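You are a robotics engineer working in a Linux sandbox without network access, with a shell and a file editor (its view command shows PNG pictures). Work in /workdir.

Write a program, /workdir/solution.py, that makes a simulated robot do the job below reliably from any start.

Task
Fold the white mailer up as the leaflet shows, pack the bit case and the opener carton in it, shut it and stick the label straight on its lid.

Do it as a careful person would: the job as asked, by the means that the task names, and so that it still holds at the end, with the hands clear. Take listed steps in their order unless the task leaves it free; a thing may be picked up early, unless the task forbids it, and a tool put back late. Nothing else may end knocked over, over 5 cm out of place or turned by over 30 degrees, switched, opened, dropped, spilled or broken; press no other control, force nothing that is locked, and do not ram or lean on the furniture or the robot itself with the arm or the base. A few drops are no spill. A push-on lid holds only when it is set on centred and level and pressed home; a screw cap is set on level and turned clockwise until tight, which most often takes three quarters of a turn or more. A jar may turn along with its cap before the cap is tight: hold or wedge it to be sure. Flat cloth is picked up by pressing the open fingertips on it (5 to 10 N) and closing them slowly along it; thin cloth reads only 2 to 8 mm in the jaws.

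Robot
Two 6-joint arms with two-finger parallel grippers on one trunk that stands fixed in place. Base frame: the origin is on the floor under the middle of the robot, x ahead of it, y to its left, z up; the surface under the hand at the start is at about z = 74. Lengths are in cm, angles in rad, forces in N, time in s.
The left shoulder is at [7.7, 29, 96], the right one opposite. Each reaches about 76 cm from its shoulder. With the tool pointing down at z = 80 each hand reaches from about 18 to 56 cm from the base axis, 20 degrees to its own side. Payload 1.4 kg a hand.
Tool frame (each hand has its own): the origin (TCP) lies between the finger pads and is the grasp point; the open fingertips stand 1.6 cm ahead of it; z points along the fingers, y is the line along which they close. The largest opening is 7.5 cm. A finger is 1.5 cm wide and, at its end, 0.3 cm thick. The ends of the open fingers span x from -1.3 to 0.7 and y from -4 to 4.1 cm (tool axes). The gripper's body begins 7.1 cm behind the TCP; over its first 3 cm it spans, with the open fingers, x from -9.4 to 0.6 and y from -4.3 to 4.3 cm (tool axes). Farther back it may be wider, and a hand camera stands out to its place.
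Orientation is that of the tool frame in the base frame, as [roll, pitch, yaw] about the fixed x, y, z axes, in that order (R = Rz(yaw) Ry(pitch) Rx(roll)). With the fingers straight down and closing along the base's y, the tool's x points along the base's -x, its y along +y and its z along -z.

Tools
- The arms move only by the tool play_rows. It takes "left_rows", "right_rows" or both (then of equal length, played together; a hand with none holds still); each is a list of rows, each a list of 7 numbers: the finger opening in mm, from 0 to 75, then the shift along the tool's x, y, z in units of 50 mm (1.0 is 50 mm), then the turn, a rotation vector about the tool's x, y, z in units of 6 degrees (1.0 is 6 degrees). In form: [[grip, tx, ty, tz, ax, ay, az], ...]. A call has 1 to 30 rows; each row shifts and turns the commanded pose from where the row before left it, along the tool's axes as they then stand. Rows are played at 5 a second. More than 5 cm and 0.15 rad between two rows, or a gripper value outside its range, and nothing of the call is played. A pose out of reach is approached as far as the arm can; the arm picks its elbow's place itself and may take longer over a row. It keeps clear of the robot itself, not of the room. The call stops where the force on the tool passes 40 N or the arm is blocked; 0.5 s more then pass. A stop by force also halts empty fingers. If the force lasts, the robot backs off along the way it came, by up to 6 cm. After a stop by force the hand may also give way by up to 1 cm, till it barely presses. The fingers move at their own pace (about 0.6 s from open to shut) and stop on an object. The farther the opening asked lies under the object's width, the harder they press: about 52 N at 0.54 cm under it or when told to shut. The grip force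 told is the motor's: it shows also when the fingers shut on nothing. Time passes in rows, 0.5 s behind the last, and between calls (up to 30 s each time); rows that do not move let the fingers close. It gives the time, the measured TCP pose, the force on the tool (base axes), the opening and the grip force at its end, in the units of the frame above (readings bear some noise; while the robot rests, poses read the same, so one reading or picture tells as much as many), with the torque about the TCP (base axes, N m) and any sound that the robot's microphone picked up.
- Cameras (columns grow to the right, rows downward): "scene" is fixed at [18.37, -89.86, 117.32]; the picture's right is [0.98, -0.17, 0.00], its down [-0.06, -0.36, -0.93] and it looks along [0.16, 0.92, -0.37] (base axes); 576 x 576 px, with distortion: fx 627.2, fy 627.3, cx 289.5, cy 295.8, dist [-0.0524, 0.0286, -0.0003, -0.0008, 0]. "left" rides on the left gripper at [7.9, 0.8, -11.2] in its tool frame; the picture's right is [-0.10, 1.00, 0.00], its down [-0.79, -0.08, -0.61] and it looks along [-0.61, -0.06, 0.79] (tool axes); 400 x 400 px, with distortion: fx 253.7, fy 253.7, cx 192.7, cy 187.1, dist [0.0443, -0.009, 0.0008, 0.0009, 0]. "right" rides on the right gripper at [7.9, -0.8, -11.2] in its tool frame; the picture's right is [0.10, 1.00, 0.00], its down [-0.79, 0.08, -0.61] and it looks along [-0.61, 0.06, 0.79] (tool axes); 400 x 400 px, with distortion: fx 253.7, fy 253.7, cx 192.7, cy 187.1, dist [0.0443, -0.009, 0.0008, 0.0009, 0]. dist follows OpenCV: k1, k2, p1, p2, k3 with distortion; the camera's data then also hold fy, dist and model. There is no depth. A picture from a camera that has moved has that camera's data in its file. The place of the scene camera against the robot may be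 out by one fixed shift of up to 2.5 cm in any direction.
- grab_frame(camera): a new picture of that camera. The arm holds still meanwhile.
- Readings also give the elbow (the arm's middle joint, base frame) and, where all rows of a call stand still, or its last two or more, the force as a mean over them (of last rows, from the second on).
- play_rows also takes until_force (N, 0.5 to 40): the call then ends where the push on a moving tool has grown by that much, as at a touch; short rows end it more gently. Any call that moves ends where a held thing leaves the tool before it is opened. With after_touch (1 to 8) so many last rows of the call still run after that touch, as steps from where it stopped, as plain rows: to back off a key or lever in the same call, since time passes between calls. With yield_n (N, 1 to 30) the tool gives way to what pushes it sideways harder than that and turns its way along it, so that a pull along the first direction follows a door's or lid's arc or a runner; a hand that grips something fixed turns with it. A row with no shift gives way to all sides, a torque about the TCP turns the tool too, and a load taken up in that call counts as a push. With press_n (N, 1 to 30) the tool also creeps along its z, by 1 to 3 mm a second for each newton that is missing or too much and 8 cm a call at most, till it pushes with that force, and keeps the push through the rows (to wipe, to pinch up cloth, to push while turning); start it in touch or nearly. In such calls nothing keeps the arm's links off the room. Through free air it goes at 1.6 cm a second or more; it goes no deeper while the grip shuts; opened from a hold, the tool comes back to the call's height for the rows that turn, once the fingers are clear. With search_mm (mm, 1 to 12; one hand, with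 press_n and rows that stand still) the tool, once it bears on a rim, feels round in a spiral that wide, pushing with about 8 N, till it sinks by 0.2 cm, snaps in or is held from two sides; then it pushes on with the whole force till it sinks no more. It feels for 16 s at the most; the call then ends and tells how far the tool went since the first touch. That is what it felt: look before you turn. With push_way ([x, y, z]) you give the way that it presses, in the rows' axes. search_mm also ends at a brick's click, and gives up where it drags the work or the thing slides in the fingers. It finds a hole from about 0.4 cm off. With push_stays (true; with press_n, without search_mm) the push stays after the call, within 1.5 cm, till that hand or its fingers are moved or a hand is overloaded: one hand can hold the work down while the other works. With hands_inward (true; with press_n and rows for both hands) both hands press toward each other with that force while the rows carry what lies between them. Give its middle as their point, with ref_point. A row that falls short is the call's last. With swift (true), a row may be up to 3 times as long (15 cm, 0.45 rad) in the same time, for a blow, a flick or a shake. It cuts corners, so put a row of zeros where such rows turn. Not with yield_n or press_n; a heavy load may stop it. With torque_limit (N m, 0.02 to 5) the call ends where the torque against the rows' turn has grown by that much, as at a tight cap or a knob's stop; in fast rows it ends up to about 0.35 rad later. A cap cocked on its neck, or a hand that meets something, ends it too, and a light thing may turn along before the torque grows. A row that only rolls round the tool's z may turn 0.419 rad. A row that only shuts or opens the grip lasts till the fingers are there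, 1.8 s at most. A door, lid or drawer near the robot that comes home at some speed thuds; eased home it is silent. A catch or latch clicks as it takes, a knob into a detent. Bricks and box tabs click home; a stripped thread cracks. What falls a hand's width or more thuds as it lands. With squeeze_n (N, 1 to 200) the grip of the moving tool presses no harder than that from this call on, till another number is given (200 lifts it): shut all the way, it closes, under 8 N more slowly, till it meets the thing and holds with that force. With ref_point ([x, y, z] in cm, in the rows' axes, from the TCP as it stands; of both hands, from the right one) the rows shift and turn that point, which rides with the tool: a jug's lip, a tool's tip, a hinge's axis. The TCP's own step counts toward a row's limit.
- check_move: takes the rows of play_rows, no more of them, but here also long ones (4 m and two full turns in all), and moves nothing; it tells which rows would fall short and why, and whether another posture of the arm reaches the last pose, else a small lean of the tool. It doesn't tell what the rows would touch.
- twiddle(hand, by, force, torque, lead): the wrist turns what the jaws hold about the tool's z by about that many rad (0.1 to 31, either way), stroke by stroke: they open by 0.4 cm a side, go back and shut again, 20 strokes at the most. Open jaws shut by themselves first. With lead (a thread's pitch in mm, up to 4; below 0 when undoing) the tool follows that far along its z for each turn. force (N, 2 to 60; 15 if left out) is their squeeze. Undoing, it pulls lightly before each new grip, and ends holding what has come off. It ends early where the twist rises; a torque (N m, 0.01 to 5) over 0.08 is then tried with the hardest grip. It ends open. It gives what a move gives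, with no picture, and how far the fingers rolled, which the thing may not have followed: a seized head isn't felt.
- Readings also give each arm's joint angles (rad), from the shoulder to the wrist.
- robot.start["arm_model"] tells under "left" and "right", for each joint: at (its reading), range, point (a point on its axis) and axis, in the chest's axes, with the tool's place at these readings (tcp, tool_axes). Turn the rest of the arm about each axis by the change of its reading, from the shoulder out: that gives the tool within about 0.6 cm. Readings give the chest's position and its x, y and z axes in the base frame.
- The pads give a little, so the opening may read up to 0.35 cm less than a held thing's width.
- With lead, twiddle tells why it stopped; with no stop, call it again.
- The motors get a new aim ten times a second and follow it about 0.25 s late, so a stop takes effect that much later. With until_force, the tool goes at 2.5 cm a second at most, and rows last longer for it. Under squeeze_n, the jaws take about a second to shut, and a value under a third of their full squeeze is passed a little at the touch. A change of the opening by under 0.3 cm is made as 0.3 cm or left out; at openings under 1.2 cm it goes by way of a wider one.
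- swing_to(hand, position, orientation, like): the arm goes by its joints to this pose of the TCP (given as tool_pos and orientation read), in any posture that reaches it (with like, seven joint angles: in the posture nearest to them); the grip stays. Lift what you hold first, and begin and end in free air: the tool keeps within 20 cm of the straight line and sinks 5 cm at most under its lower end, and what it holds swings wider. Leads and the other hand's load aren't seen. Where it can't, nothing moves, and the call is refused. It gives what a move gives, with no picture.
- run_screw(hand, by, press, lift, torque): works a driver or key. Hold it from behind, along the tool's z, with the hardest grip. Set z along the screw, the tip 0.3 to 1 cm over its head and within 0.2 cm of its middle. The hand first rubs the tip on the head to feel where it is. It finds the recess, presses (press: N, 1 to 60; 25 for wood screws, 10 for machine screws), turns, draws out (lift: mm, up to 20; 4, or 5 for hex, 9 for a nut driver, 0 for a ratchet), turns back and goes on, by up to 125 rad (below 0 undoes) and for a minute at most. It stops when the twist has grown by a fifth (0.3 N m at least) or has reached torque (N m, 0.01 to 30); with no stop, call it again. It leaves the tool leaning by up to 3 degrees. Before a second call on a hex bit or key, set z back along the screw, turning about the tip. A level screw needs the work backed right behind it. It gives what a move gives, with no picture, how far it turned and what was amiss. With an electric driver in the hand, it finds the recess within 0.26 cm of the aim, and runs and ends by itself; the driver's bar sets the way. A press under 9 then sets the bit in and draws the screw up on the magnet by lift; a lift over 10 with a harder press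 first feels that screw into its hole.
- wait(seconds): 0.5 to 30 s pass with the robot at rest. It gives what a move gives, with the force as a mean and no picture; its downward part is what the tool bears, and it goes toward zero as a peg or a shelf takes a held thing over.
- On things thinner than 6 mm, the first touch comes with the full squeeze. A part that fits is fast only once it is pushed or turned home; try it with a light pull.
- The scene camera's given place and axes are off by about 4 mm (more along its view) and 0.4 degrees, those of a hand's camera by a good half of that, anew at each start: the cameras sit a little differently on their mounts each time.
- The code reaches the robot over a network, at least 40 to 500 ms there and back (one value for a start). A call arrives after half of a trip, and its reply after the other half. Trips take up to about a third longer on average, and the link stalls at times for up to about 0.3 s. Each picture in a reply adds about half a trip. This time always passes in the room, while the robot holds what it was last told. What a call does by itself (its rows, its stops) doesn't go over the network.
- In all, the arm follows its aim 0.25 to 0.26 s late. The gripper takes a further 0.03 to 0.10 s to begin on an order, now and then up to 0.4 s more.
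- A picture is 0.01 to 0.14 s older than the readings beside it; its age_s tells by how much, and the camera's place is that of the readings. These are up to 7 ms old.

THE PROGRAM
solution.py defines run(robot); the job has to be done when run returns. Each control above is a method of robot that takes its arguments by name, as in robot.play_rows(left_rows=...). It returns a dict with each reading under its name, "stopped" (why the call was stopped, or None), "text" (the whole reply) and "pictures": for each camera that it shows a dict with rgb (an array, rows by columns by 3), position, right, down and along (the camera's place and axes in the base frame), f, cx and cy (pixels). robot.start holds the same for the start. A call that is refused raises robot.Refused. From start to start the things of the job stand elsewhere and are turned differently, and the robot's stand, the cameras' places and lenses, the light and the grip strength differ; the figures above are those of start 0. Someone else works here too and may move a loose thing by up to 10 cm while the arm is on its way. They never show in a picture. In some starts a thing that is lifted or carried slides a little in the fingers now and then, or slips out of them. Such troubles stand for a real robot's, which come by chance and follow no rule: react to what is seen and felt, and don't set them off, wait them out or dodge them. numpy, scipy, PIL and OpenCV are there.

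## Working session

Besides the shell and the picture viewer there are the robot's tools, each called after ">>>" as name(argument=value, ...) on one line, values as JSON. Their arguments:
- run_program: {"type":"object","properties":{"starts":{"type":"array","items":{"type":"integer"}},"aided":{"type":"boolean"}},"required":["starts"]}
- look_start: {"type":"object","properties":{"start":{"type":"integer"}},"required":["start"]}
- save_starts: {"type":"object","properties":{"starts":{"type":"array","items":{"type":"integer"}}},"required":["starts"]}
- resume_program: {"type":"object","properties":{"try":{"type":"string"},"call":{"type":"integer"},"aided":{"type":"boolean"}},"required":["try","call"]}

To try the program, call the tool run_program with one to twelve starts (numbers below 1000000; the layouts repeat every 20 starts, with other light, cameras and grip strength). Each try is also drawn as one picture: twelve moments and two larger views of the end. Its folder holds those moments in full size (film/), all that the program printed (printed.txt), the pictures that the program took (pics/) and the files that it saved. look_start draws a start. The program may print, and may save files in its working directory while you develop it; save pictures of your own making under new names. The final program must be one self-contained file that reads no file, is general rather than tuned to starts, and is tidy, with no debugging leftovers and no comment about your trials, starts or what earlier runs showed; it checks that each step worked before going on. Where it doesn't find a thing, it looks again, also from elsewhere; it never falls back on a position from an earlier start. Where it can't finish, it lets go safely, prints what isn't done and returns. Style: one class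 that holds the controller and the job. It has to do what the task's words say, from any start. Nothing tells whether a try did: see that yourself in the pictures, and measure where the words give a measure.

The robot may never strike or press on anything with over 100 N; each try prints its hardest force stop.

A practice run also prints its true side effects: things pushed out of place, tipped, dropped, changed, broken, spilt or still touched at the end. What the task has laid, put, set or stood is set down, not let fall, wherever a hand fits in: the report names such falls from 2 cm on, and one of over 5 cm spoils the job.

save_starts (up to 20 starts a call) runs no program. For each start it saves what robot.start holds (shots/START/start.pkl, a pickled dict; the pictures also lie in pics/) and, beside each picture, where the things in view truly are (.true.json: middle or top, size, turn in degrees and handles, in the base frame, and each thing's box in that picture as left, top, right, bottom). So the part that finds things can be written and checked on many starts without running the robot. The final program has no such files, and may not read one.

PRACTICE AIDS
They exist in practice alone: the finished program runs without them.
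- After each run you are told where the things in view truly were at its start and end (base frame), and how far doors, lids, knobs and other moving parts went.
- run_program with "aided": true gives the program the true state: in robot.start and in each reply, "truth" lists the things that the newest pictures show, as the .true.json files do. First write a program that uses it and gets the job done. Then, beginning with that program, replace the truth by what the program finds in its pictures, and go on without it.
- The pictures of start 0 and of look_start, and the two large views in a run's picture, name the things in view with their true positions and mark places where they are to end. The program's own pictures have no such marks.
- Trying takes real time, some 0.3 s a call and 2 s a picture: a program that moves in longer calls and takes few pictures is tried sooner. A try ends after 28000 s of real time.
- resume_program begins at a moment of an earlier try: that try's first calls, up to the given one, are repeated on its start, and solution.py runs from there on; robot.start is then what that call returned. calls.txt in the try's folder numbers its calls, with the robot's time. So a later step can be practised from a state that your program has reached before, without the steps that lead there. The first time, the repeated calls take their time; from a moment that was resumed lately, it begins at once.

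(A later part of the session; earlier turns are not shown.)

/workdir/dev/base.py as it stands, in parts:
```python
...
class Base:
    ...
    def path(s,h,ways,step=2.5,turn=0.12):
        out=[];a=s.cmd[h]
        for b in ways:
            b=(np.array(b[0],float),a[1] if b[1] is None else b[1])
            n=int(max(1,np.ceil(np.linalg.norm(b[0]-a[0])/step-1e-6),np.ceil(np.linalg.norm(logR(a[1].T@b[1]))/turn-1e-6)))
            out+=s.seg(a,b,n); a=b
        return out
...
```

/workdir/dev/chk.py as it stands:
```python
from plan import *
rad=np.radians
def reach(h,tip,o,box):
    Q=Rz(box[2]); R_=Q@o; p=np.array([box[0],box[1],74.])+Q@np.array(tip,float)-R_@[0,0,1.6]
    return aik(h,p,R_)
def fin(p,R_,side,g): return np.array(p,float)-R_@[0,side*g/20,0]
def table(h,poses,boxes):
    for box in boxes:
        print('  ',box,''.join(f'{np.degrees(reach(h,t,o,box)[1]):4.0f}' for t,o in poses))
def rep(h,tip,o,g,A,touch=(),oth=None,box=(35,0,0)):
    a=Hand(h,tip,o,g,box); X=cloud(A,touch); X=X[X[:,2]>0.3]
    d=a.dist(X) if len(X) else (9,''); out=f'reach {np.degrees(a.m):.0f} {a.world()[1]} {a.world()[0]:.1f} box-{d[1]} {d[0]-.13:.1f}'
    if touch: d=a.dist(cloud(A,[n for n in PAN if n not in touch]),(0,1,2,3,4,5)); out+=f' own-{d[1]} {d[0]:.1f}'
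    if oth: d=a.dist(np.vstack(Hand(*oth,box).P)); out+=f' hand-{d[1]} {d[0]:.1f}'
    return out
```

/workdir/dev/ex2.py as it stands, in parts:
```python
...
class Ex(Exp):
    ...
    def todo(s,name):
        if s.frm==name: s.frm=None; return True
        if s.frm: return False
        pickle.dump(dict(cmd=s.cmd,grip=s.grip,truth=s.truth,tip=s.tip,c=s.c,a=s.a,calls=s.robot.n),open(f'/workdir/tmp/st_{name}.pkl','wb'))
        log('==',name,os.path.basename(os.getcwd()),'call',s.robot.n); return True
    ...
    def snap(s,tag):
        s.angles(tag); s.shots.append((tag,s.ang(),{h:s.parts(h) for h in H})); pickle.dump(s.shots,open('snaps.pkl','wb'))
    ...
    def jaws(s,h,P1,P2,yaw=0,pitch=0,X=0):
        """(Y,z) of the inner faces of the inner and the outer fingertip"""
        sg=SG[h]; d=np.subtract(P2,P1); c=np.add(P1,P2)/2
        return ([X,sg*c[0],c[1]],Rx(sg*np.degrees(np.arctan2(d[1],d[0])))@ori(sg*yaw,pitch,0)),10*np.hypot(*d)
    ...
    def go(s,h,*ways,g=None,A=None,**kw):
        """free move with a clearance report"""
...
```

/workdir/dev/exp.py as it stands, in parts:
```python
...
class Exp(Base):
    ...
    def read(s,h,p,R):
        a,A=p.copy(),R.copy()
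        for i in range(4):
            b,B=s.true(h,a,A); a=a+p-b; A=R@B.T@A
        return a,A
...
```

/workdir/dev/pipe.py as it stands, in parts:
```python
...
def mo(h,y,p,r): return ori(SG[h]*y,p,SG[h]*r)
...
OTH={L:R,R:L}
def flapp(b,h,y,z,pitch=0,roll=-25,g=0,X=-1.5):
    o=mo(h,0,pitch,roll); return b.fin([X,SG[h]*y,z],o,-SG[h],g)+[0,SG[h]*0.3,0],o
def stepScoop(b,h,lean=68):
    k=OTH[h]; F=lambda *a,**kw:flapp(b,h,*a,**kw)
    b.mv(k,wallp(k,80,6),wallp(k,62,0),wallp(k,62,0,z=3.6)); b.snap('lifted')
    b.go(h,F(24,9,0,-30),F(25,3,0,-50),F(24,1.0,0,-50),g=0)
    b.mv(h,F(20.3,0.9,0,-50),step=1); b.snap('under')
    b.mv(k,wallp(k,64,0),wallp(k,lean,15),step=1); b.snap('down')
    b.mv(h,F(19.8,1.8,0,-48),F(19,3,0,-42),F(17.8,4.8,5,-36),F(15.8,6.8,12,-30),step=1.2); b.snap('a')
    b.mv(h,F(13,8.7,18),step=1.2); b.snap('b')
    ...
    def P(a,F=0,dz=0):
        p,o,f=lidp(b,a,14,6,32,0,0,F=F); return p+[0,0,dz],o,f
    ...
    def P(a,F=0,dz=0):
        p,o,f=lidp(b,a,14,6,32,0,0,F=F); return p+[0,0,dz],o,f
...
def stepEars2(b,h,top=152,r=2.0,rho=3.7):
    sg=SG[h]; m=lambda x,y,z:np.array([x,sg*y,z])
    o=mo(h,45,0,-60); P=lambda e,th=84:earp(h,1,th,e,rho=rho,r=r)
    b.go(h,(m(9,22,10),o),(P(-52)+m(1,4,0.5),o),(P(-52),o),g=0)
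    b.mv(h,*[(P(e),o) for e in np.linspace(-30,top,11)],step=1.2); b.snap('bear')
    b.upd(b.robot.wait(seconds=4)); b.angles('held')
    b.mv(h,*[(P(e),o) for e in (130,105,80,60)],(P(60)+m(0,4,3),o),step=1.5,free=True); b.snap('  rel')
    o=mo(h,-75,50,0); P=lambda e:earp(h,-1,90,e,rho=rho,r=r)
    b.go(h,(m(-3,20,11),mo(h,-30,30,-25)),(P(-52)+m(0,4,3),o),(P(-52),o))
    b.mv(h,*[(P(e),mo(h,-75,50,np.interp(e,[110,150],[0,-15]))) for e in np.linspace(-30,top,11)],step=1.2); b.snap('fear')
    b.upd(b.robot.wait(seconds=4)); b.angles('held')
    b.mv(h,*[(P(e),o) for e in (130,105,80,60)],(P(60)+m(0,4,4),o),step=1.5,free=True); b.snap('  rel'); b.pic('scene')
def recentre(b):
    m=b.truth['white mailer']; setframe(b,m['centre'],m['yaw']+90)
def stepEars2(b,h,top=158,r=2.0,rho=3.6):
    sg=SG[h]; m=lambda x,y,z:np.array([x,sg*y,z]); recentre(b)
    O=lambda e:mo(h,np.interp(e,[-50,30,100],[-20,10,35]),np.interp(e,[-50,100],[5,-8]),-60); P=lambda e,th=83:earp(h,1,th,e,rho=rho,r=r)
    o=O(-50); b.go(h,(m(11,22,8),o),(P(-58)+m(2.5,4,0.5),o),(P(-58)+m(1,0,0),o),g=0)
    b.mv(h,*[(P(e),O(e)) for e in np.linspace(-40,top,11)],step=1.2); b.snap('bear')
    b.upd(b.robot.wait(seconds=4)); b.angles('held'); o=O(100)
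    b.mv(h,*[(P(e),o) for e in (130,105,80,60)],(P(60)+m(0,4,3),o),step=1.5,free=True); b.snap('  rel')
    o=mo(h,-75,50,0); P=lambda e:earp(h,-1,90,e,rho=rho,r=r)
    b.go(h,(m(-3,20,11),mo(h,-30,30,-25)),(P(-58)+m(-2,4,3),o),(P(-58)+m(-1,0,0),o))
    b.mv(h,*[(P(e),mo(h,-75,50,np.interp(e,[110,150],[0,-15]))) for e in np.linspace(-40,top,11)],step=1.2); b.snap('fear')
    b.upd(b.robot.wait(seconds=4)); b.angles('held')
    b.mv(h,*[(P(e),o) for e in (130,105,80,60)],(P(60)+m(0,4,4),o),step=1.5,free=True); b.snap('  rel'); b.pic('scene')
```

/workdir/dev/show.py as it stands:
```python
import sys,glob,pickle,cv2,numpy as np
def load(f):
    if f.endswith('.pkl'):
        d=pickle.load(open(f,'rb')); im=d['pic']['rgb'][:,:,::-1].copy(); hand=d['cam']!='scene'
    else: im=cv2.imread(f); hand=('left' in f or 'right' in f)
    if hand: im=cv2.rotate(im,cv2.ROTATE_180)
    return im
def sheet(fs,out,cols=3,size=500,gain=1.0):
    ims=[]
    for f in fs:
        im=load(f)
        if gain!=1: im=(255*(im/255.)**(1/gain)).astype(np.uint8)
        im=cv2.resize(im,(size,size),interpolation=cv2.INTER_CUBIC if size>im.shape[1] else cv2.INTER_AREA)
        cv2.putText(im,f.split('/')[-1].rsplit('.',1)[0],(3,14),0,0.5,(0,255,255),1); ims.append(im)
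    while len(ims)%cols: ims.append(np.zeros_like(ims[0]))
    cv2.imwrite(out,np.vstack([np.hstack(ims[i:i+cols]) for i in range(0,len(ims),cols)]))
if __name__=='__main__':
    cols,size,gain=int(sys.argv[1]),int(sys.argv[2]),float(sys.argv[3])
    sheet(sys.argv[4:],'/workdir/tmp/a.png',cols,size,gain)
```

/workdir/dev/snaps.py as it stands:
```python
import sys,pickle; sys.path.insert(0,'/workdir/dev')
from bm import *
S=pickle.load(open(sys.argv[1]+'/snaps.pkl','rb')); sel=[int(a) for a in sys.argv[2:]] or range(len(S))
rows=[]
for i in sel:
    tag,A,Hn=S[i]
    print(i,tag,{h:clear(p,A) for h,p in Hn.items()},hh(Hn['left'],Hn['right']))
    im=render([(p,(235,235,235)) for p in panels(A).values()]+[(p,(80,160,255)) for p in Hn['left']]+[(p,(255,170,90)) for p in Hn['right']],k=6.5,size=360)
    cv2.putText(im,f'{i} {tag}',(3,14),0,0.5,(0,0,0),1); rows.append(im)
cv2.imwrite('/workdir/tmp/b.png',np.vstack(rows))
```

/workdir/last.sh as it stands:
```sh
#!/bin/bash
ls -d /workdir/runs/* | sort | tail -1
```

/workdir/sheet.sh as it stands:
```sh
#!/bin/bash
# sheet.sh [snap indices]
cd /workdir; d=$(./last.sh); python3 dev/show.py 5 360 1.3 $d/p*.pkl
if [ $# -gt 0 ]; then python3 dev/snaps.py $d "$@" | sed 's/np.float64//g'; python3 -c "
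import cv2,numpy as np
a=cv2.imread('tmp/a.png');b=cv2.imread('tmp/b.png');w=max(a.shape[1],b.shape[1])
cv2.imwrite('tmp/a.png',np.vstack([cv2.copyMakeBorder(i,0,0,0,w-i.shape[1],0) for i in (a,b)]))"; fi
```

>>> resume_program(try="065_start11", call=68, aided=true)

```text
start 11: the program crashed; ended at 151 s after 1 calls; force stops 0; side effects: swap box front is still touched; picture: runs/066_start11/film.png
truly, at the start (base frame, cm): white mailer middle [37.8, 2.7, 74.1], turned -87.0 degrees; bit case middle [37.4, 34.9, 74.9], turned -164.0 degrees; white mailer inside top [38.2, 2.7, 74.3], turned -87.0 degrees; opener carton middle [54.1, 35.6, 74.9], turned -175.0 degrees; label middle [50.2, -30.5, 81.5], turned -74.0 degrees; white mailer left inner wall middle [36.9, 22.1, 74.1], turned to 0.0 degrees (shut 90.0, open 0.0); white mailer left wall top middle [37.0, 18.6, 74.1], turned to 0.0 degrees (shut 90.0, open 0.0); white mailer left outer wall middle [37.2, 15.1, 74.1], turned to -0.0 degrees (shut 90.0, open 0.0); white mailer left front ear middle [28.8, 13.6, 74.1], turned to -0.0 degrees (shut 90.0, open 0.0); white mailer left back ear middle [45.6, 14.4, 74.1], turned to 0.0 degrees (shut 90.0, open 0.0); white mailer left lid wing middle [54.2, 14.0, 74.1], turned to 0.0 degrees (shut 90.0, open 0.0); white mailer front wall middle [29.3, 2.3, 74.1], turned to 0.0 degrees (shut 90.0, open 0.0); white mailer back wall middle [46.3, 3.1, 74.1], turned to -0.0 degrees (shut 90.0, open 0.0); label feeder middle [54.3, -29.3, 77.7], turned -74.0 degrees; white mailer right inner wall middle [38.7, -16.7, 74.1], turned to 0.0 degrees (shut 90.0, open 0.0); white mailer lid middle [54.7, 3.5, 74.1], turned to -0.0 degrees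 (shut 90.0, open 0.0)
truly, at the end (base frame, cm): white mailer middle [37.9, 1.7, 74.2], turned -89.0 degrees; bit case middle [37.4, 34.9, 74.9], turned -164.0 degrees; white mailer inside top [38.3, 1.7, 74.3], turned -89.0 degrees; opener carton middle [54.1, 35.6, 74.9], turned -175.0 degrees; label middle [50.2, -30.5, 81.5], turned -74.0 degrees; white mailer front wall middle [32.5, 1.6, 77.3], turned to 90.3 degrees (shut 90.0, open 0.0); white mailer right front ear middle [31.3, -9.3, 77.2], turned to -34.7 degrees (shut 90.0, open 0.0); white mailer right outer wall middle [38.0, -10.8, 74.2], turned to 0.0 degrees (shut 90.0, open 0.0); white mailer left lid wing middle [44.6, 12.3, 85.6], turned to 11.3 degrees (shut 90.0, open 0.0); white mailer back wall middle [43.8, 1.8, 77.3], turned to 81.2 degrees (shut 90.0, open 0.0); white mailer right wall top middle [38.1, -14.3, 74.2], turned to -0.0 degrees (shut 90.0, open 0.0); white mailer left inner wall middle [37.6, 21.1, 74.2], turned to -0.0 degrees (shut 90.0, open 0.0); white mailer right back ear middle [45.3, -9.1, 76.9], turned to -37.7 degrees (shut 90.0, open 0.0); white mailer left wall top middle [37.7, 17.7, 74.2], turned to -0.0 degrees (shut 90.0, open 0.0); white mailer lid middle [45.2, 1.8, 85.5], turned to -1.7 degrees (shut 90.0, open 0.0); white mailer right lid wing middle [45.3, -8.7, 85.5], turned to 0.0 degrees (shut 90.0, open 0.0)
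truly, parts that move: white mailer left inner wall turns from 90 (shut) to 0 (open) degrees: 0 at the start, 0 to 0 on the way, -0 at the end; white mailer left wall top turns from 90 (shut) to 0 (open) degrees: 0 at the start, 0 to 0 on the way, -0 at the end; white mailer left outer wall turns from 90 (shut) to 0 (open) degrees: -0 at the start, -0 to -0 on the way, 0 at the end; white mailer left front ear turns from 90 (shut) to 0 (open) degrees: -0 at the start, -34.7 to -0 on the way, -34.7 at the end; white mailer left back ear turns from 90 (shut) to 0 (open) degrees: 0 at the start, -36.2 to 0 on the way, -36.2 at the end; white mailer left lid wing turns from 90 (shut) to 0 (open) degrees: 0 at the start, 0 to 11.3 on the way, 11.3 at the end; white mailer front wall turns from 90 (shut) to 0 (open) degrees: 0 at the start, 0 to 92.8 on the way, 90.3 at the end; white mailer back wall turns from 90 (shut) to 0 (open) degrees: -0 at the start, -0 to 81.8 on the way, 81.2 at the end
Traceback (most recent call last):
  File "solution.py", line 5, in run
    b.todo('P2'); stepEars2(b,L)
                  ~~~~~~~~~^^^^^
  File "/workdir/dev/pipe.py", line 176, in stepEars2
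    o=O(-50); b.go(h,(m(11,22,8),o),(P(-58)+m(2.5,4,0.5),o),(P(-58)+m(1,0,0),o),g=0)
              ~~~~^^^^^^^^^^^^^^^^^^^^^^^^^^^^^^^^^^^^^^^^^^^^^^^^^^^^^^^^^^^^^^^^^^
  File "/workdir/dev/ex2.py", line 86, in go
    return s.mv(h,*ways,g=g,free=True,**kw)
           ~~~~^^^^^^^^^^^^^^^^^^^^^^^^^^^^
  File "/workdir/dev/exp.py", line 49, in mv
    ok=s.play({h:s.mk(h,ways,step)},{h:g},quiet=True,**kw)
  File "/workdir/dev/base.py", line 43, in play
    s.r=s.robot.play_rows(**args,**kw); s.upd(s.r)
        ~~~~~~~~~~~~~~~~~^^^^^^^^^^^^^
  File "/workdir/dev/ex2.py", line 8, in g
    def g(**kw): s.n+=1; return f(**kw)
                                ~^^^^^^
Refused: row 9 steps farther than a row can; nothing moved
```

```bash
cd /workdir && cat $(./last.sh)/log.txt
```

```text
!!! reach left -1.4638192527171245 [ -9.21  88.69  13.76 115.95  37.12 -48.52]
```

```bash
cd /workdir && cat > tmp/r4.py <<'EOF'
import sys; sys.path.insert(0,'/workdir/dev')
from dp import *
box=(37.9,1.7,1)
for y in (-60,-45,-30,-15,0,15):
  for p in (0,20,40):
    print(y,p,[' '.join(f'{np.degrees(reach(L,t,ori(y,p,r),box)[1]):3.0f}' for t in ((12,14,2.5),(10,10.5,2))) +' '+str((ori(y,p,r)[:,2]).round(1)) for r in (-60,-45,-30)])
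EOF
python3 tmp/r4.py
```

```text
-60 0 ['-78 -71 [-0.7 -0.4 -0.5]', '-57 -50 [-0.6 -0.4 -0.7]', '-36 -30 [-0.4 -0.3 -0.9]']
-60 20 ['-65 -57 [-0.7 -0.6 -0.5]', '-39 -31 [-0.5 -0.6 -0.7]', ' -2  13 [-0.3 -0.5 -0.8]']
-60 40 ['-56 -47 [-0.6 -0.7 -0.4]', '-25 -16 [-0.4 -0.7 -0.5]', ' 26  37 [-0.2 -0.7 -0.7]']
-45 0 ['-64 -55 [-0.6 -0.6 -0.5]', '-45 -37 [-0.5 -0.5 -0.7]', '-27 -21 [-0.4 -0.4 -0.9]']
-45 20 ['-47 -38 [-0.5 -0.7 -0.5]', '-22  -2 [-0.3 -0.7 -0.7]', ' 24  33 [-0.1 -0.6 -0.8]']
-45 40 ['-35 -24 [-0.4 -0.8 -0.4]', ' 16  30 [-0.2 -0.8 -0.5]', ' 40  41 [ 0.  -0.7 -0.7]']
-30 0 ['-44 -34 [-0.4 -0.8 -0.5]', '-29 -20 [-0.4 -0.6 -0.7]', '-17   9 [-0.2 -0.4 -0.9]']
-30 20 ['-24  -4 [-0.3 -0.8 -0.5]', ' 22  34 [-0.1 -0.7 -0.7]', ' 43  51 [ 0.  -0.6 -0.8]']
-30 40 ['  8  21 [-0.2 -0.9 -0.4]', ' 31  32 [ 0.  -0.8 -0.5]', ' 44  47 [ 0.2 -0.7 -0.7]']
-15 0 ['-19  12 [-0.2 -0.8 -0.5]', ' 10  26 [-0.2 -0.7 -0.7]', ' 21  30 [-0.1 -0.5 -0.9]']
-15 20 [' 26  26 [-0.1 -0.9 -0.5]', ' 40  41 [ 0.1 -0.7 -0.7]', ' 56  57 [ 0.2 -0.6 -0.8]']
-15 40 [' 21  22 [ 0.1 -0.9 -0.4]', ' 35  38 [ 0.3 -0.8 -0.5]', ' 53  56 [ 0.4 -0.6 -0.7]']
0 0 [' 28  28 [ 0.  -0.9 -0.5]', ' 42  43 [ 0.  -0.7 -0.7]', ' 39  47 [ 0.  -0.5 -0.9]']
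0 20 [' 28  29 [ 0.2 -0.9 -0.5]', ' 44  46 [ 0.2 -0.7 -0.7]', ' 61  63 [ 0.3 -0.5 -0.8]']
0 40 [' 27  31 [ 0.3 -0.9 -0.4]', ' 45  49 [ 0.5 -0.7 -0.5]', ' 52  48 [ 0.6 -0.5 -0.7]']
15 0 [' 30  32 [ 0.2 -0.8 -0.5]', ' 45  47 [ 0.2 -0.7 -0.7]', ' 55  61 [ 0.1 -0.5 -0.9]']
15 20 [' 35  38 [ 0.4 -0.8 -0.5]', ' 52  55 [ 0.4 -0.6 -0.7]', ' 66  62 [ 0.4 -0.4 -0.8]']
15 40 [' 39  33 [ 0.5 -0.8 -0.4]', ' 46  42 [ 0.6 -0.6 -0.5]', ' 47  44 [ 0.7 -0.3 -0.7]']
```

```bash
cd /workdir && python3 - <<'EOF'
s=open('dev/pipe.py').read()
s=s.replace("np.interp(e,[-50,30,100],[-20,10,35]),np.interp(e,[-50,100],[5,-8]),-60)","np.interp(e,[-50,30,100],[0,12,35]),np.interp(e,[-50,100],[5,-8]),-58)")
s=s.replace("b.go(h,(m(11,22,8),o),(P(-58)+m(2.5,4,0.5),o),(P(-58)+m(1,0,0),o),g=0)","b.go(h,(m(9,19,6),o),(m(11,15,2.4),o),(m(10.8,11.6,2.2),o),g=0)")
s=s.replace("for e in np.linspace(-40,top,11)],step=1.2); b.snap('bear')","for e in np.linspace(-30,top,11)],step=1.2); b.snap('bear')")
open('dev/pipe.py','w').write(s)
EOF
```

```text
(no output)
```

>>> resume_program(try="065_start11", call=68, aided=true)

```text
start 11: the program ran to its end; ended at 200 s after 15 calls; force stops 0; side effects: swap box front is still touched; swap box left inner is still touched; picture: runs/067_start11/film.png
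truly, at the start (base frame, cm): white mailer middle [37.8, 2.7, 74.1], turned -87.0 degrees; bit case middle [37.4, 34.9, 74.9], turned -164.0 degrees; white mailer inside top [38.2, 2.7, 74.3], turned -87.0 degrees; opener carton middle [54.1, 35.6, 74.9], turned -175.0 degrees; label middle [50.2, -30.5, 81.5], turned -74.0 degrees; white mailer left inner wall middle [36.9, 22.1, 74.1], turned to 0.0 degrees (shut 90.0, open 0.0); white mailer left wall top middle [37.0, 18.6, 74.1], turned to 0.0 degrees (shut 90.0, open 0.0); white mailer left outer wall middle [37.2, 15.1, 74.1], turned to -0.0 degrees (shut 90.0, open 0.0); white mailer left front ear middle [28.8, 13.6, 74.1], turned to -0.0 degrees (shut 90.0, open 0.0); white mailer left back ear middle [45.6, 14.4, 74.1], turned to 0.0 degrees (shut 90.0, open 0.0); white mailer left lid wing middle [54.2, 14.0, 74.1], turned to 0.0 degrees (shut 90.0, open 0.0); white mailer front wall middle [29.3, 2.3, 74.1], turned to 0.0 degrees (shut 90.0, open 0.0); white mailer back wall middle [46.3, 3.1, 74.1], turned to -0.0 degrees (shut 90.0, open 0.0); label feeder middle [54.3, -29.3, 77.7], turned -74.0 degrees; white mailer right inner wall middle [38.7, -16.7, 74.1], turned to 0.0 degrees (shut 90.0, open 0.0); white mailer lid middle [54.7, 3.5, 74.1], turned to -0.0 degrees (shut 90.0, open 0.0)
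truly, at the end (base frame, cm): white mailer middle [38.2, 1.2, 74.1], turned -90.0 degrees; bit case middle [37.4, 34.9, 74.9], turned -164.0 degrees; white mailer inside top [38.6, 1.2, 74.3], turned -90.0 degrees; label middle [50.2, -30.5, 81.5], turned -74.0 degrees; white mailer left inner wall middle [38.3, 15.2, 82.5], turned to 11.9 degrees (shut 90.0, open 0.0); white mailer front wall middle [32.8, 1.2, 77.3], turned to 90.0 degrees (shut 90.0, open 0.0); white mailer left wall top middle [38.3, 14.9, 79.1], turned to 27.0 degrees (shut 90.0, open 0.0); white mailer right front ear middle [31.7, -9.9, 77.2], turned to -27.4 degrees (shut 90.0, open 0.0); white mailer left outer wall middle [38.3, 12.7, 76.5], turned to 46.8 degrees (shut 90.0, open 0.0); white mailer left front ear middle [35.2, 10.3, 77.2], turned to 86.0 degrees (shut 90.0, open 0.0); white mailer right outer wall middle [38.2, -11.3, 74.2], turned to 0.1 degrees (shut 90.0, open 0.0); white mailer left lid wing middle [45.4, 11.6, 85.6], turned to 11.3 degrees (shut 90.0, open 0.0); white mailer left back ear middle [41.8, 10.3, 77.5], turned to 85.7 degrees (shut 90.0, open 0.0); white mailer back wall middle [44.2, 1.1, 77.3], turned to 80.0 degrees (shut 90.0, open 0.0); white mailer right wall top middle [38.2, -14.8, 74.2], turned to -0.0 degrees (shut 90.0, open 0.0); white mailer right back ear middle [45.5, -9.8, 76.9], turned to -36.5 degrees (shut 90.0, open 0.0)
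truly, parts that move: white mailer left inner wall turns from 90 (shut) to 0 (open) degrees: 0 at the start, 0 to 15.7 on the way, 11.9 at the end; white mailer left wall top turns from 90 (shut) to 0 (open) degrees: 0 at the start, 0 to 32.1 on the way, 27 at the end; white mailer left outer wall turns from 90 (shut) to 0 (open) degrees: -0 at the start, -0 to 46.8 on the way, 46.8 at the end; white mailer left front ear turns from 90 (shut) to 0 (open) degrees: -0 at the start, -34.7 to 143.3 on the way, 86 at the end; white mailer left back ear turns from 90 (shut) to 0 (open) degrees: 0 at the start, -36.2 to 148.2 on the way, 85.7 at the end; white mailer left lid wing turns from 90 (shut) to 0 (open) degrees: 0 at the start, 0 to 11.3 on the way, 11.3 at the end; white mailer front wall turns from 90 (shut) to 0 (open) degrees: 0 at the start, 0 to 90.4 on the way, 90 at the end; white mailer back wall turns from 90 (shut) to 0 (open) degrees: -0 at the start, -0 to 81.2 on the way, 80 at the end
```

```bash
cd /workdir && cat $(./last.sh)/log.txt
```

```text
[154.1] left tip [10.89 11.72  1.94] err [ 0.09  0.12 -0.26] [-0.  0.  0.] F [-3. -2.  0.] 0.0
[157.8] left tip [3.36 5.92 2.61] err [-0.28 -0.02  0.24] [-0.  0. -1.] F [-3.  1.  2.] 0.0
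    bear front=90 back=80 lid=-2 Lfear=-35 Lbear=147 Rfear=-35 Rbear=-38? | box [0.  0.  0.2] 0 0
    held front=90 back=80 lid=-2 Lfear=-35 Lbear=148 Rfear=-35 Rbear=-38? | box [0.  0.  0.2] 0 0
[165.5] left tip [ 2.99 15.51  5.63] err [0.08 0.08 0.18] [0. 0. 1.] F [-0.  0. -2.] 0.0
      rel front=90 back=80 lid=-2? Lfear=-35 Lbear=86 Rfear=-35 Rbear=-38? | box [0.  0.  0.2] 0 0
[171.1] left tip [-9.97 10.31  2.28] err [-0.13  0.03  0.15] [-0.  0. -1.] F [ 3.  1. -3.] 0.0
[176.3] left tip [-2.92  6.1   2.24] err [0.45 0.17 0.11] [ 1. -1.  1.] F [-1. -0.  3.] 0.0
    fear front=90 back=80 lid=-2? Lfear=143 Lbear=86 Rfear=-35 Rbear=-38? | box [0.  0.  0.2] 0 0
    held front=90 back=80 lid=-2? Lfear=143 Lbear=86 Rfear=-35 Rbear=-38? | box [0.  0.  0.2] 0 0
[184.2] left tip [-2.8  15.62  5.92] err [-0.15  0.18 -0.21] [ 0. -0.  1.] F [ 2. -2. -3.] 0.0
      rel front=90 back=80 lid=-2? Lfear=83 Lbear=86 Rfear=-35 Rbear=-38? | box [0.  0.  0.2] -1 0
== scoop2 067_start11 call 77
[187.1] right tip [-7.07 -4.45  6.25] err [-0.17  0.05 -0.17] [ 0.  1. -0.] F [ 3.  3. -2.] 0.23
    lifted front=65 back=80 lid=-2? Lfear=83 Lbear=86 Rfear=-30 Rbear=-38? | box [-0.11 -0.7   3.2 ] -1 3
[191.6] left tip [-1.54 24.19  1.25] err [-0.04 -0.11  0.25] [ 0.  0. -0.] F [-0.  1.  1.] 0.0
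[193.2] left tip [-1.65 20.67  0.76] err [-0.15  0.07 -0.14] [-0. -0. -0.] F [ 2.  3. -0.] 0.0
    under front=65 back=80 lid=-2? Lfear=83 Lbear=86 Rfear=-30 Rbear=-36 | box [-0.01 -0.7   3.3 ] -2 3
[195.9] right tip [-5.31 -4.73  3.17] err [ 0.09 -0.23 -0.16] [-1.  0. -1.] F [-2. -3. 20.] 0.23
    down front=90 back=80 lid=-2? Lfear=83 Lbear=86 Louter=4 Ltop=4 Linner=4 Rfear=-27 Rbear=-36 | box [ 0.29 -0.51  0.2 ] -1 0
[198.2] left tip [-1.15 16.26  6.7 ] err [ 0.35  0.16 -0.1 ] [-0. -1. -0.] F [ 4.  3. -1.] 0.0
    a front=90 back=80 lid=-2? Lfear=83 Lbear=86 Louter=23 Ltop=32 Linner=16 Rfear=-27 Rbear=-36? | box [ 0.29 -0.51  0.2 ] -1 0
[199.6] left tip [-1.35 13.61  8.66] err [ 0.15  0.31 -0.04] [0. 0. 0.] F [ 2.  2. -1.] 0.0
    b front=90 back=80 lid=-2? Lfear=86 Lbear=86 Louter=46 Ltop=27 Linner=12 Rfear=-27 Rbear=-36? | box [ 0.29 -0.51  0.1 ] -1 0
== half2 067_start11 call 83
```

```bash
cd /workdir && cat >> dev/pipe.py <<'EOF'
def said(b): return [l for l in b.r['text'].split('\n') if not l.startswith(('left','right','chest','clock'))]
def stepRoll(b,h,X=-1):
    recentre(b)
    def J(P1,P2,step=0.5):
        w,g=b.jaws(h,P1,P2,pitch=25,X=X); b.mv(h,w,g=g,step=step); b.snap('r')
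    F=lambda *a:flapp(b,h,*a,g=65,X=X)
    b.mv(h,F(12,9,18,-20),g=65,step=1.2)
    b.mv(h,F(10,9.7,22,-15),F(7.5,9.7,25,-20),step=1.2); b.snap('c')
    b.mv(h,F(5.3,8.6,25,-22),F(4.0,7.0,25,-22),step=1.2); b.snap('d')
    J((4.0,5.8),(9.8,4.3)); J((4.6,4.4),(9.7,3.7)); J((5.2,3.8),(9.8,3.4)); J((6.0,3.2),(9.8,3.0)); J((6.8,2.8),(9.8,2.7)); J((7.5,2.5),(9.8,2.5)); J((8.1,2.4),(9.6,2.4))
    b.d(h,[0,0,0],g=0); b.snap('shut'); log(said(b)); b.pic(OTH[h])
    b.d(h,[0,0,0],g=35); b.snap('open'); b.d(h,[0,0,8]);  b.snap('up'); b.pic(h); b.pic('scene')
EOF
cat > solution.py <<'EOF'
import sys; sys.path.insert(0,'/workdir/dev')
from pipe import *
def run(robot):
    b=Ex(robot,11,'half2'); b.quiet=('Lwing','Rfear','Rbear','lid'); b.lenient=True
    b.todo('half2'); stepRoll(b,L)
    b.todo('click')
EOF
```

```text
(no output)
```

>>> resume_program(try="067_start11", call=83, aided=true)

```text
start 11: the program ran to its end; ended at 218 s after 16 calls; force stops 0; side effects: swap box front is still touched; picture: runs/068_start11/film.png
truly, at the start (base frame, cm): white mailer middle [37.8, 2.7, 74.1], turned -87.0 degrees; bit case middle [37.4, 34.9, 74.9], turned -164.0 degrees; white mailer inside top [38.2, 2.7, 74.3], turned -87.0 degrees; opener carton middle [54.1, 35.6, 74.9], turned -175.0 degrees; label middle [50.2, -30.5, 81.5], turned -74.0 degrees; white mailer left inner wall middle [36.9, 22.1, 74.1], turned to 0.0 degrees (shut 90.0, open 0.0); white mailer left wall top middle [37.0, 18.6, 74.1], turned to 0.0 degrees (shut 90.0, open 0.0); white mailer left outer wall middle [37.2, 15.1, 74.1], turned to -0.0 degrees (shut 90.0, open 0.0); white mailer left front ear middle [28.8, 13.6, 74.1], turned to -0.0 degrees (shut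 90.0, open 0.0); white mailer left back ear middle [45.6, 14.4, 74.1], turned to 0.0 degrees (shut 90.0, open 0.0); white mailer left lid wing middle [54.2, 14.0, 74.1], turned to 0.0 degrees (shut 90.0, open 0.0); white mailer front wall middle [29.3, 2.3, 74.1], turned to 0.0 degrees (shut 90.0, open 0.0); white mailer back wall middle [46.3, 3.1, 74.1], turned to -0.0 degrees (shut 90.0, open 0.0); label feeder middle [54.3, -29.3, 77.7], turned -74.0 degrees; white mailer right inner wall middle [38.7, -16.7, 74.1], turned to 0.0 degrees (shut 90.0, open 0.0); white mailer lid middle [54.7, 3.5, 74.1], turned to -0.0 degrees (shut 90.0, open 0.0)
truly, at the end (base frame, cm): white mailer middle [38.2, 1.2, 74.2], turned -90.0 degrees; bit case middle [37.4, 34.9, 74.9], turned -164.0 degrees; white mailer inside top [38.6, 1.2, 74.3], turned -90.0 degrees; opener carton middle [54.1, 35.6, 74.9], turned -175.0 degrees; label middle [50.2, -30.5, 81.5], turned -74.0 degrees; white mailer front wall middle [32.8, 1.2, 77.3], turned to 90.1 degrees (shut 90.0, open 0.0); white mailer left inner wall middle [38.3, 11.7, 81.2], turned to 58.6 degrees (shut 90.0, open 0.0); white mailer right front ear middle [31.7, -9.9, 77.2], turned to -27.4 degrees (shut 90.0, open 0.0); white mailer left wall top middle [38.3, 14.4, 79.4], turned to 42.2 degrees (shut 90.0, open 0.0); white mailer left lid wing middle [44.9, 11.6, 85.7], turned to 11.3 degrees (shut 90.0, open 0.0); white mailer left front ear middle [35.3, 10.3, 77.2], turned to 86.5 degrees (shut 90.0, open 0.0); white mailer left outer wall middle [38.3, 12.5, 76.6], turned to 51.1 degrees (shut 90.0, open 0.0); white mailer left back ear middle [41.7, 10.3, 77.4], turned to 85.7 degrees (shut 90.0, open 0.0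); white mailer right outer wall middle [38.2, -11.3, 74.2], turned to 0.1 degrees (shut 90.0, open 0.0); white mailer back wall middle [44.0, 1.1, 77.3], turned to 82.7 degrees (shut 90.0, open 0.0); white mailer lid middle [45.3, 1.1, 85.6], turned to -1.6 degrees (shut 90.0, open 0.0)
truly, parts that move: white mailer left inner wall turns from 90 (shut) to 0 (open) degrees: 0 at the start, 0 to 111.5 on the way, 58.6 at the end; white mailer left wall top turns from 90 (shut) to 0 (open) degrees: 0 at the start, 0 to 77 on the way, 42.2 at the end; white mailer left outer wall turns from 90 (shut) to 0 (open) degrees: -0 at the start, -0 to 90.4 on the way, 51.1 at the end; white mailer left front ear turns from 90 (shut) to 0 (open) degrees: -0 at the start, -34.7 to 143.3 on the way, 86.5 at the end; white mailer left back ear turns from 90 (shut) to 0 (open) degrees: 0 at the start, -36.2 to 148.2 on the way, 85.7 at the end; white mailer left lid wing turns from 90 (shut) to 0 (open) degrees: 0 at the start, 0 to 11.3 on the way, 11.3 at the end; white mailer front wall turns from 90 (shut) to 0 (open) degrees: 0 at the start, 0 to 90.4 on the way, 90.1 at the end; white mailer back wall turns from 90 (shut) to 0 (open) degrees: -0 at the start, -0 to 82.7 on the way, 82.7 at the end
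```

```bash
cd /workdir && cat $(./last.sh)/log.txt
```

```text
[200.7] left tip [-0.75 15.42  8.02] err [-0.09  0.07  0.08] [-1.  0.  0.] F [-4. -0.  0.] 6.46
[202.4] left tip [-0.65 11.28  8.68] err [-0.12  0.43 -0.01] [1. 0. 0.] F [-1.  2.  1.] 6.46
    c front=90 back=80 Lfear=89 Lbear=89 Louter=87 Ltop=21 Linner=8 | box [0.  0.  0.1] 0 0
[204.2] left tip [-0.31  7.45  6.1 ] err [0.18 0.14 0.2 ] [-0. -0. -0.] F [-0.  2.  3.] 6.46
    d front=90 back=80 Lfear=90 Lbear=90 Louter=90 Ltop=60 Linner=25 | box [0.  0.  0.1] 0 0
[205.5] left tip [-0.59  6.8   5.39] err [ 0.41 -0.1   0.34] [-1. -1. -0.] F [-3.  2.  3.] 5.98
    r front=90 back=81 Lfear=90 Lbear=91 Louter=90 Ltop=63 Linner=34 | box [0.  0.  0.1] 0 0
[206.8] left tip [-0.51  6.88  4.47] err [ 0.49 -0.27  0.42] [-1. -1. -0.] F [-3.  2.  3.] 5.17
    r front=90 back=81 Lfear=90 Lbear=90 Louter=90 Ltop=66 Linner=48 | box [0.  0.  0.1] 0 0
[207.9] left tip [-0.53  7.1   4.11] err [ 0.47 -0.4   0.51] [-2. -1.  0.] F [-2.  2.  3.] 4.67
    r front=90 back=82 Lfear=90 Lbear=90 Louter=90 Ltop=69 Linner=53 | box [0.  0.  0.1] 0 0
[209.1] left tip [-0.47  7.46  3.69] err [ 0.53 -0.44  0.59] [-2. -1.  0.] F [-2.  2.  2.] 3.77
    r front=90 back=82 Lfear=90 Lbear=90 Louter=90 Ltop=72 Linner=63 | box [0.  0.  0.1] 0 0
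[210.8] left tip [-0.46  7.96  3.2 ] err [ 0.54 -0.34  0.45] [-1. -1.  0.] F [-2.  1.  3.] 3.1
    r front=90 back=82 Lfear=90 Lbear=90 Louter=90 Ltop=75 Linner=74 | box [0.  0.  0.1] 0 0
[212.2] left tip [-0.54  8.32  2.8 ] err [ 0.46 -0.33  0.3 ] [-1. -1.  0.] F [-3.  1.  2.] 2.32
    r front=90 back=83 Lfear=89 Lbear=89 Louter=89 Ltop=77 Linner=83 | box [0.  0.  0.1] 0 0
[213.2] left tip [-0.5   8.62  2.77] err [ 0.5  -0.23  0.37] [-1. -1.  1.] F [-1.  1.  7.] 1.59
    r front=90 back=83 Lfear=90 Lbear=90 Louter=90 Ltop=77 Linner=92 | box [0.  0.  0.1] 0 0
[214.3] left tip [-0.52  8.9   2.78] err [0.48 0.05 0.38] [-0. -1.  0.] F [-2.  1.  6.] 0.85
    shut front=90 back=83 Lfear=90 Lbear=90 Louter=90 Ltop=68 Linner=112 | box [0.  0.  0.1] 0 0
[]
[215.8] left tip [-0.59  8.71  2.7 ] err [ 0.41 -0.14  0.3 ] [-1. -0.  0.] F [-2.  2.  2.] 3.54
    open front=90 back=83 Lfear=89 Lbear=89 Louter=88 Ltop=66 Linner=93 | box [0.  0.  0.1] 0 0
[217.3] left tip [-0.96  9.01 10.42] err [0.04 0.16 0.02] [-1.  0.  0.] F [ 0. -0. -3.] 3.54
    up front=90 back=83 Lfear=86 Lbear=86 Louter=51 Ltop=42 Linner=59 | box [0.  0.  0.2] 0 0
== click 068_start11 call 99
```

```bash
cd /workdir && ./sheet.sh; ls runs/068_start11
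```

```text
calls.pkl
calls.txt
film
film.png
log.txt
p01_right.pkl
p02_left.pkl
p03_scene.pkl
pics
printed.txt
snaps.pkl
solution.py
```

View /workdir/tmp/a.png

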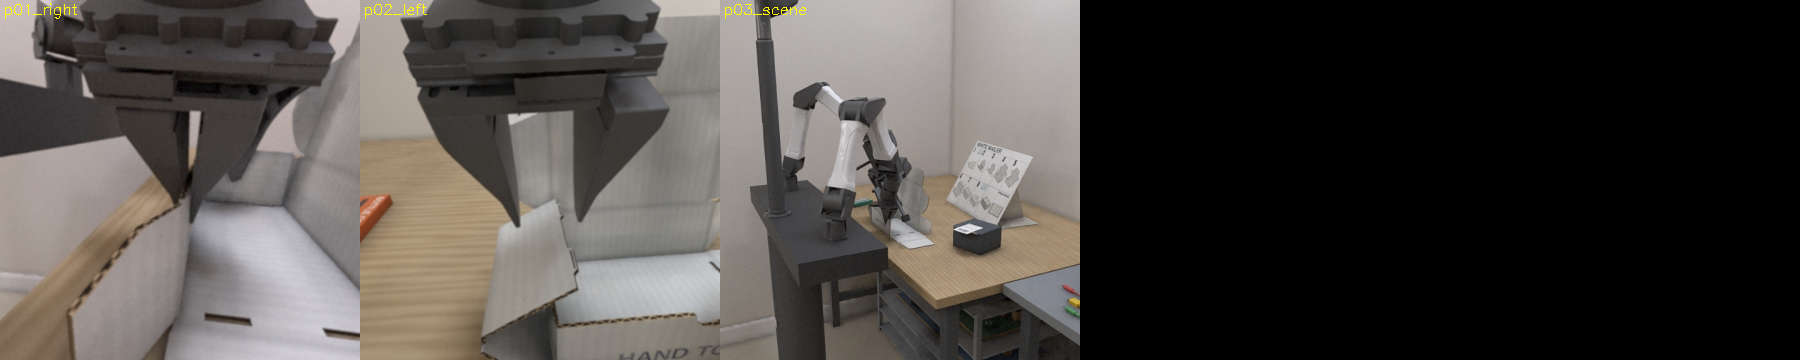

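```bash
cd /workdir && cat >> dev/pipe.py <<'EOF'
def stepTap(b,h,X=5.9):
    sg=SG[h]; m=lambda x,y,z:np.array([x,sg*y,z]); o=mo(h,0,0,-58)
    b.go(h,(m(8.5,16,5),o),(m(8.5,7,4.2),o),g=0)
    b.mv(h,(m(X,7,4.2),o),step=0.8); b.snap('tap')
    b.mv(h,(m(8,7,4.2),o),(m(8,16,5),o),free=True); b.snap('  rel')
EOF
cat > solution.py <<'EOF'
import sys; sys.path.insert(0,'/workdir/dev')
from pipe import *
def run(robot):
    b=Ex(robot,11,'scoop2'); b.quiet=('Lwing','Rfear','Rbear','lid'); b.lenient=True
    b.todo('scoop2'); stepTap(b,L); stepScoop(b,L,90)
    b.todo('half2'); stepRoll(b,L)
    b.todo('click')
EOF
```

```text
(no output)
```

>>> resume_program(try="067_start11", call=77, aided=true)

```text
start 11: the program ran to its end; ended at 226 s after 25 calls; force stops 0; side effects: swap box front is still touched; picture: runs/069_start11/film.png
truly, at the start (base frame, cm): white mailer middle [37.8, 2.7, 74.1], turned -87.0 degrees; bit case middle [37.4, 34.9, 74.9], turned -164.0 degrees; white mailer inside top [38.2, 2.7, 74.3], turned -87.0 degrees; opener carton middle [54.1, 35.6, 74.9], turned -175.0 degrees; label middle [50.2, -30.5, 81.5], turned -74.0 degrees; white mailer left inner wall middle [36.9, 22.1, 74.1], turned to 0.0 degrees (shut 90.0, open 0.0); white mailer left wall top middle [37.0, 18.6, 74.1], turned to 0.0 degrees (shut 90.0, open 0.0); white mailer left outer wall middle [37.2, 15.1, 74.1], turned to -0.0 degrees (shut 90.0, open 0.0); white mailer left front ear middle [28.8, 13.6, 74.1], turned to -0.0 degrees (shut 90.0, open 0.0); white mailer left back ear middle [45.6, 14.4, 74.1], turned to 0.0 degrees (shut 90.0, open 0.0); white mailer left lid wing middle [54.2, 14.0, 74.1], turned to 0.0 degrees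 (shut 90.0, open 0.0); white mailer front wall middle [29.3, 2.3, 74.1], turned to 0.0 degrees (shut 90.0, open 0.0); white mailer back wall middle [46.3, 3.1, 74.1], turned to -0.0 degrees (shut 90.0, open 0.0); label feeder middle [54.3, -29.3, 77.7], turned -74.0 degrees; white mailer right inner wall middle [38.7, -16.7, 74.1], turned to 0.0 degrees (shut 90.0, open 0.0); white mailer lid middle [54.7, 3.5, 74.1], turned to -0.0 degrees (shut 90.0, open 0.0)
truly, at the end (base frame, cm): white mailer middle [38.3, 1.5, 74.1], turned -90.0 degrees; bit case middle [37.4, 34.9, 74.9], turned -164.0 degrees; white mailer inside top [38.7, 1.5, 74.3], turned -90.0 degrees; opener carton middle [54.1, 35.6, 74.9], turned -175.0 degrees; label middle [50.2, -30.5, 81.5], turned -74.0 degrees; white mailer front wall middle [32.8, 1.4, 77.3], turned to 89.0 degrees (shut 90.0, open 0.0); white mailer left wall top middle [38.2, 10.5, 80.6], turned to 73.1 degrees (shut 90.0, open 0.0); white mailer right front ear middle [31.8, -9.7, 77.1], turned to -27.2 degrees (shut 90.0, open 0.0); white mailer left lid wing middle [44.6, 12.0, 85.7], turned to 15.8 degrees (shut 90.0, open 0.0); white mailer left inner wall middle [38.2, 10.1, 77.5], turned to 105.9 degrees (shut 90.0, open 0.0); white mailer left outer wall middle [38.2, 10.8, 77.3], turned to 89.8 degrees (shut 90.0, open 0.0); white mailer left front ear middle [35.2, 10.5, 77.2], turned to 89.5 degrees (shut 90.0, open 0.0); white mailer left back ear middle [41.6, 10.5, 77.4], turned to 89.5 degrees (shut 90.0, open 0.0); white mailer right outer wall middle [38.4, -11.0, 74.2], turned to 0.2 degrees (shut 90.0, open 0.0); white mailer back wall middle [44.1, 1.5, 77.3], turned to 82.9 degrees (shut 90.0,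 open 0.0); white mailer lid middle [45.3, 1.5, 85.6], turned to -2.0 degrees (shut 90.0, open 0.0)
truly, parts that move: white mailer left inner wall turns from 90 (shut) to 0 (open) degrees: 0 at the start, 0 to 105.9 on the way, 105.9 at the end; white mailer left wall top turns from 90 (shut) to 0 (open) degrees: 0 at the start, 0 to 82.5 on the way, 73.1 at the end; white mailer left outer wall turns from 90 (shut) to 0 (open) degrees: -0 at the start, -0 to 90.4 on the way, 89.8 at the end; white mailer left front ear turns from 90 (shut) to 0 (open) degrees: -0 at the start, -34.7 to 143.3 on the way, 89.5 at the end; white mailer left back ear turns from 90 (shut) to 0 (open) degrees: 0 at the start, -36.2 to 148.2 on the way, 89.5 at the end; white mailer left lid wing turns from 90 (shut) to 0 (open) degrees: 0 at the start, 0 to 28.8 on the way, 15.8 at the end; white mailer front wall turns from 90 (shut) to 0 (open) degrees: 0 at the start, 0 to 90.4 on the way, 89 at the end; white mailer back wall turns from 90 (shut) to 0 (open) degrees: -0 at the start, -0 to 92.5 on the way, 82.9 at the end
```

```bash
cd /workdir && cat $(./last.sh)/log.txt
```

```text
[189.0] left tip [8.54 6.76 4.44] err [ 0.04 -0.24  0.24] [-1.  0. -0.] F [ 5. -0. -2.] 0.0
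[190.6] left tip [6.04 6.93 4.35] err [ 0.14 -0.07  0.15] [-0. -0. -0.] F [ 5. -0. -2.] 0.0
    tap front=90 back=92 Lfear=83 Lbear=86 | box [0.  0.1 0.2] -1 0
[192.3] left tip [ 7.98 15.98  5.31] err [-0.02 -0.02  0.31] [ 0.  0. -0.] F [-5. -2.  1.] 0.0
      rel front=90 back=92 Lfear=83? Lbear=86 | box [0.  0.1 0.2] -1 0
[194.9] right tip [-7.11 -4.54  6.16] err [-0.21 -0.04 -0.27] [0. 1. 0.] F [ 1.  1. -4.] 0.23
    lifted front=68 back=92 Lfear=83 Lbear=86 | box [-0.31 -0.59  3.4 ] -1 5
[198.1] left tip [-1.5  24.4   0.93] err [ 0.    0.1  -0.07] [ 1. -0. -0.] F [-0.  0.  2.] 0.0
[199.6] left tip [-1.6  20.7   0.73] err [-0.1   0.1  -0.17] [-0.  0. -0.] F [ 2.  2. -4.] 0.0
    under front=68 back=92 Lfear=83 Lbear=86 | box [-0.21 -0.6   3.5 ] -1 5
[202.4] right tip [-5.27 -4.57  3.22] err [ 0.13 -0.07 -0.11] [-0. -0. -1.] F [-2. -2. 12.] 0.23
    down front=90 back=92 Lfear=83 Lbear=86? Louter=5 Ltop=5 Linner=4 | box [ 0.3  -0.21  0.2 ] -1 0
[204.9] left tip [-1.12 16.29  6.69] err [ 0.38  0.19 -0.11] [ 0. -1. -0.] F [ 5.  2. -2.] 0.0
    a front=90 back=91 Lfear=83 Lbear=86 Louter=26 Ltop=30 Linner=14 | box [ 0.3  -0.21  0.2 ] -1 0
[206.2] left tip [-1.36 13.66  8.55] err [ 0.14  0.36 -0.15] [ 0.  0. -0.] F [3. 2. 1.] 0.0
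    b front=90 back=91 Lfear=86 Lbear=87 Louter=52 Ltop=22 Linner=8 | box [ 0.3  -0.21  0.2 ] -1 0
== half2 069_start11 call 86
[207.5] left tip [-1.03 15.92  7.66] err [-0.38  0.57 -0.28] [1. 1. 0.] F [-0.  2.  1.] 6.44
[209.3] left tip [-0.49 11.28  8.62] err [ 0.04  0.43 -0.07] [1. 0. 0.] F [-1.  3.  3.] 6.44
    c front=90 back=80 Lfear=89 Lbear=89 Louter=88 Ltop=19 Linner=6 | box [ 0.  -0.1  0.1] 0 0
[211.0] left tip [-0.21  7.41  6.05] err [0.28 0.1  0.15] [ 0. -0.  0.] F [-2.  3.  3.] 6.44
    d front=90 back=80 Lfear=90 Lbear=90 Louter=90 Ltop=62 Linner=24 | box [ 0.  -0.1  0.1] 0 0
[212.5] left tip [-0.54  6.74  5.4 ] err [ 0.46 -0.16  0.35] [-1. -1.  0.] F [-3.  3.  2.] 5.96
    r front=90 back=81 Lfear=90 Lbear=90 Louter=90 Ltop=64 Linner=33 | box [ 0.  -0.1  0.1] 0 0
[213.9] left tip [-0.51  6.86  4.32] err [ 0.49 -0.29  0.27] [-1. -1.  0.] F [-2.  3.  3.] 5.15
    r front=90 back=81 Lfear=90 Lbear=90 Louter=90 Ltop=68 Linner=47 | box [ 0.  -0.1  0.1] 0 0
[215.2] left tip [-0.53  7.17  3.84] err [ 0.47 -0.33  0.24] [-1. -1.  0.] F [-3.  3.  3.] 4.67
    r front=90 back=82 Lfear=90 Lbear=90 Louter=90 Ltop=71 Linner=55 | box [ 0.  -0.1  0.1] 0 0
[216.3] left tip [-0.5   7.45  3.33] err [ 0.5  -0.45  0.23] [-2. -1.  0.] F [0. 0. 3.] 3.8
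    r front=90 back=82 Lfear=90 Lbear=90 Louter=90 Ltop=75 Linner=62 | box [ 0.  -0.1  0.1] 0 0
[218.0] left tip [-0.51  8.    3.03] err [ 0.49 -0.3   0.28] [-1. -1.  0.] F [-2.  1.  3.] 3.01
    r front=90 back=83 Lfear=90 Lbear=90 Louter=90 Ltop=77 Linner=74 | box [ 0.  -0.1  0.1] 0 0
[219.4] left tip [-0.56  8.21  2.75] err [ 0.44 -0.44  0.25] [-1. -1.  0.] F [-1.  1.  3.] 2.32
    r front=90 back=83 Lfear=89 Lbear=89 Louter=89 Ltop=82 Linner=77 | box [ 0.  -0.1  0.1] 0 0
[220.9] left tip [-0.55  8.51  2.75] err [ 0.45 -0.34  0.35] [-1. -1.  0.] F [ 2. -1.  6.] 1.66
    r front=90 back=83 Lfear=90 Lbear=91 Louter=90 Ltop=78 Linner=89 | box [ 0.  -0.1  0.1] 0 0
[221.8] left tip [-0.58  8.53  2.75] err [ 0.42 -0.32  0.35] [-1. -1.  0.] F [-1.  1.  7.] 1.43
    shut front=90 back=83 Lfear=90 Lbear=90 Louter=90 Ltop=74 Linner=97 | box [ 0.  -0.1  0.1] 0 0
[]
[223.3] left tip [-0.73  8.92  2.59] err [0.27 0.07 0.19] [-0. -1.  0.] F [0. 0. 2.] 3.5
    open front=89 back=83 Lfear=90 Lbear=90 Louter=90 Ltop=73 Linner=106 | box [0.1 0.  0.1] 0 0
[224.8] left tip [-0.91  8.98 10.39] err [ 0.09  0.13 -0.01] [-0. -0.  0.] F [-1.  1. -2.] 3.5
    up front=89 back=83 Lfear=90 Lbear=90 Louter=90 Ltop=73 Linner=106 | box [0.1 0.  0.1] 0 0
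== click 069_start11 call 102
```

```bash
cd /workdir && tail -12 runs/069_start11/calls.txt; cat runs/069_start11/printed.txt | head; python3 - <<'EOF'
import pickle
L=pickle.load(open('/workdir/runs/069_start11/calls.pkl','rb'))
for c,r in L[-5:]: print({k:v for k,v in r.items() if not k.startswith(('left','right','chest','truth'))})
EOF
./sheet.sh 6 7 8
```

```text
91 213.9 s play_rows
92 215.2 s play_rows
93 216.3 s play_rows
94 218.0 s play_rows
95 219.4 s play_rows
96 220.9 s play_rows
97 221.8 s play_rows
98 222.0 s grab_frame
99 223.3 s play_rows
100 224.8 s play_rows
101 225.1 s grab_frame
102 225.4 s grab_frame
{'stopped': None, 'clock': 219.4}
{'stopped': None, 'clock': 220.9}
{'stopped': None, 'clock': 221.8}
{'stopped': None, 'clock': 223.3}
{'stopped': None, 'clock': 224.8}
6 b {'left': {'Linner': ('tip', (-0.3))}, 'right': {'front': ('tip', (-0.2))}} (9,)
7 c {'left': {'Linner': ('tip', (-0.3))}, 'right': {'front': ('tip', (-0.1))}} ((7.6), 'mid', 'body')
8 d {'left': {'Linner': ('tip', (-0.2))}, 'right': {'front': ('tip', (-0.1))}} ((5.2), 'mid', 'body')
```

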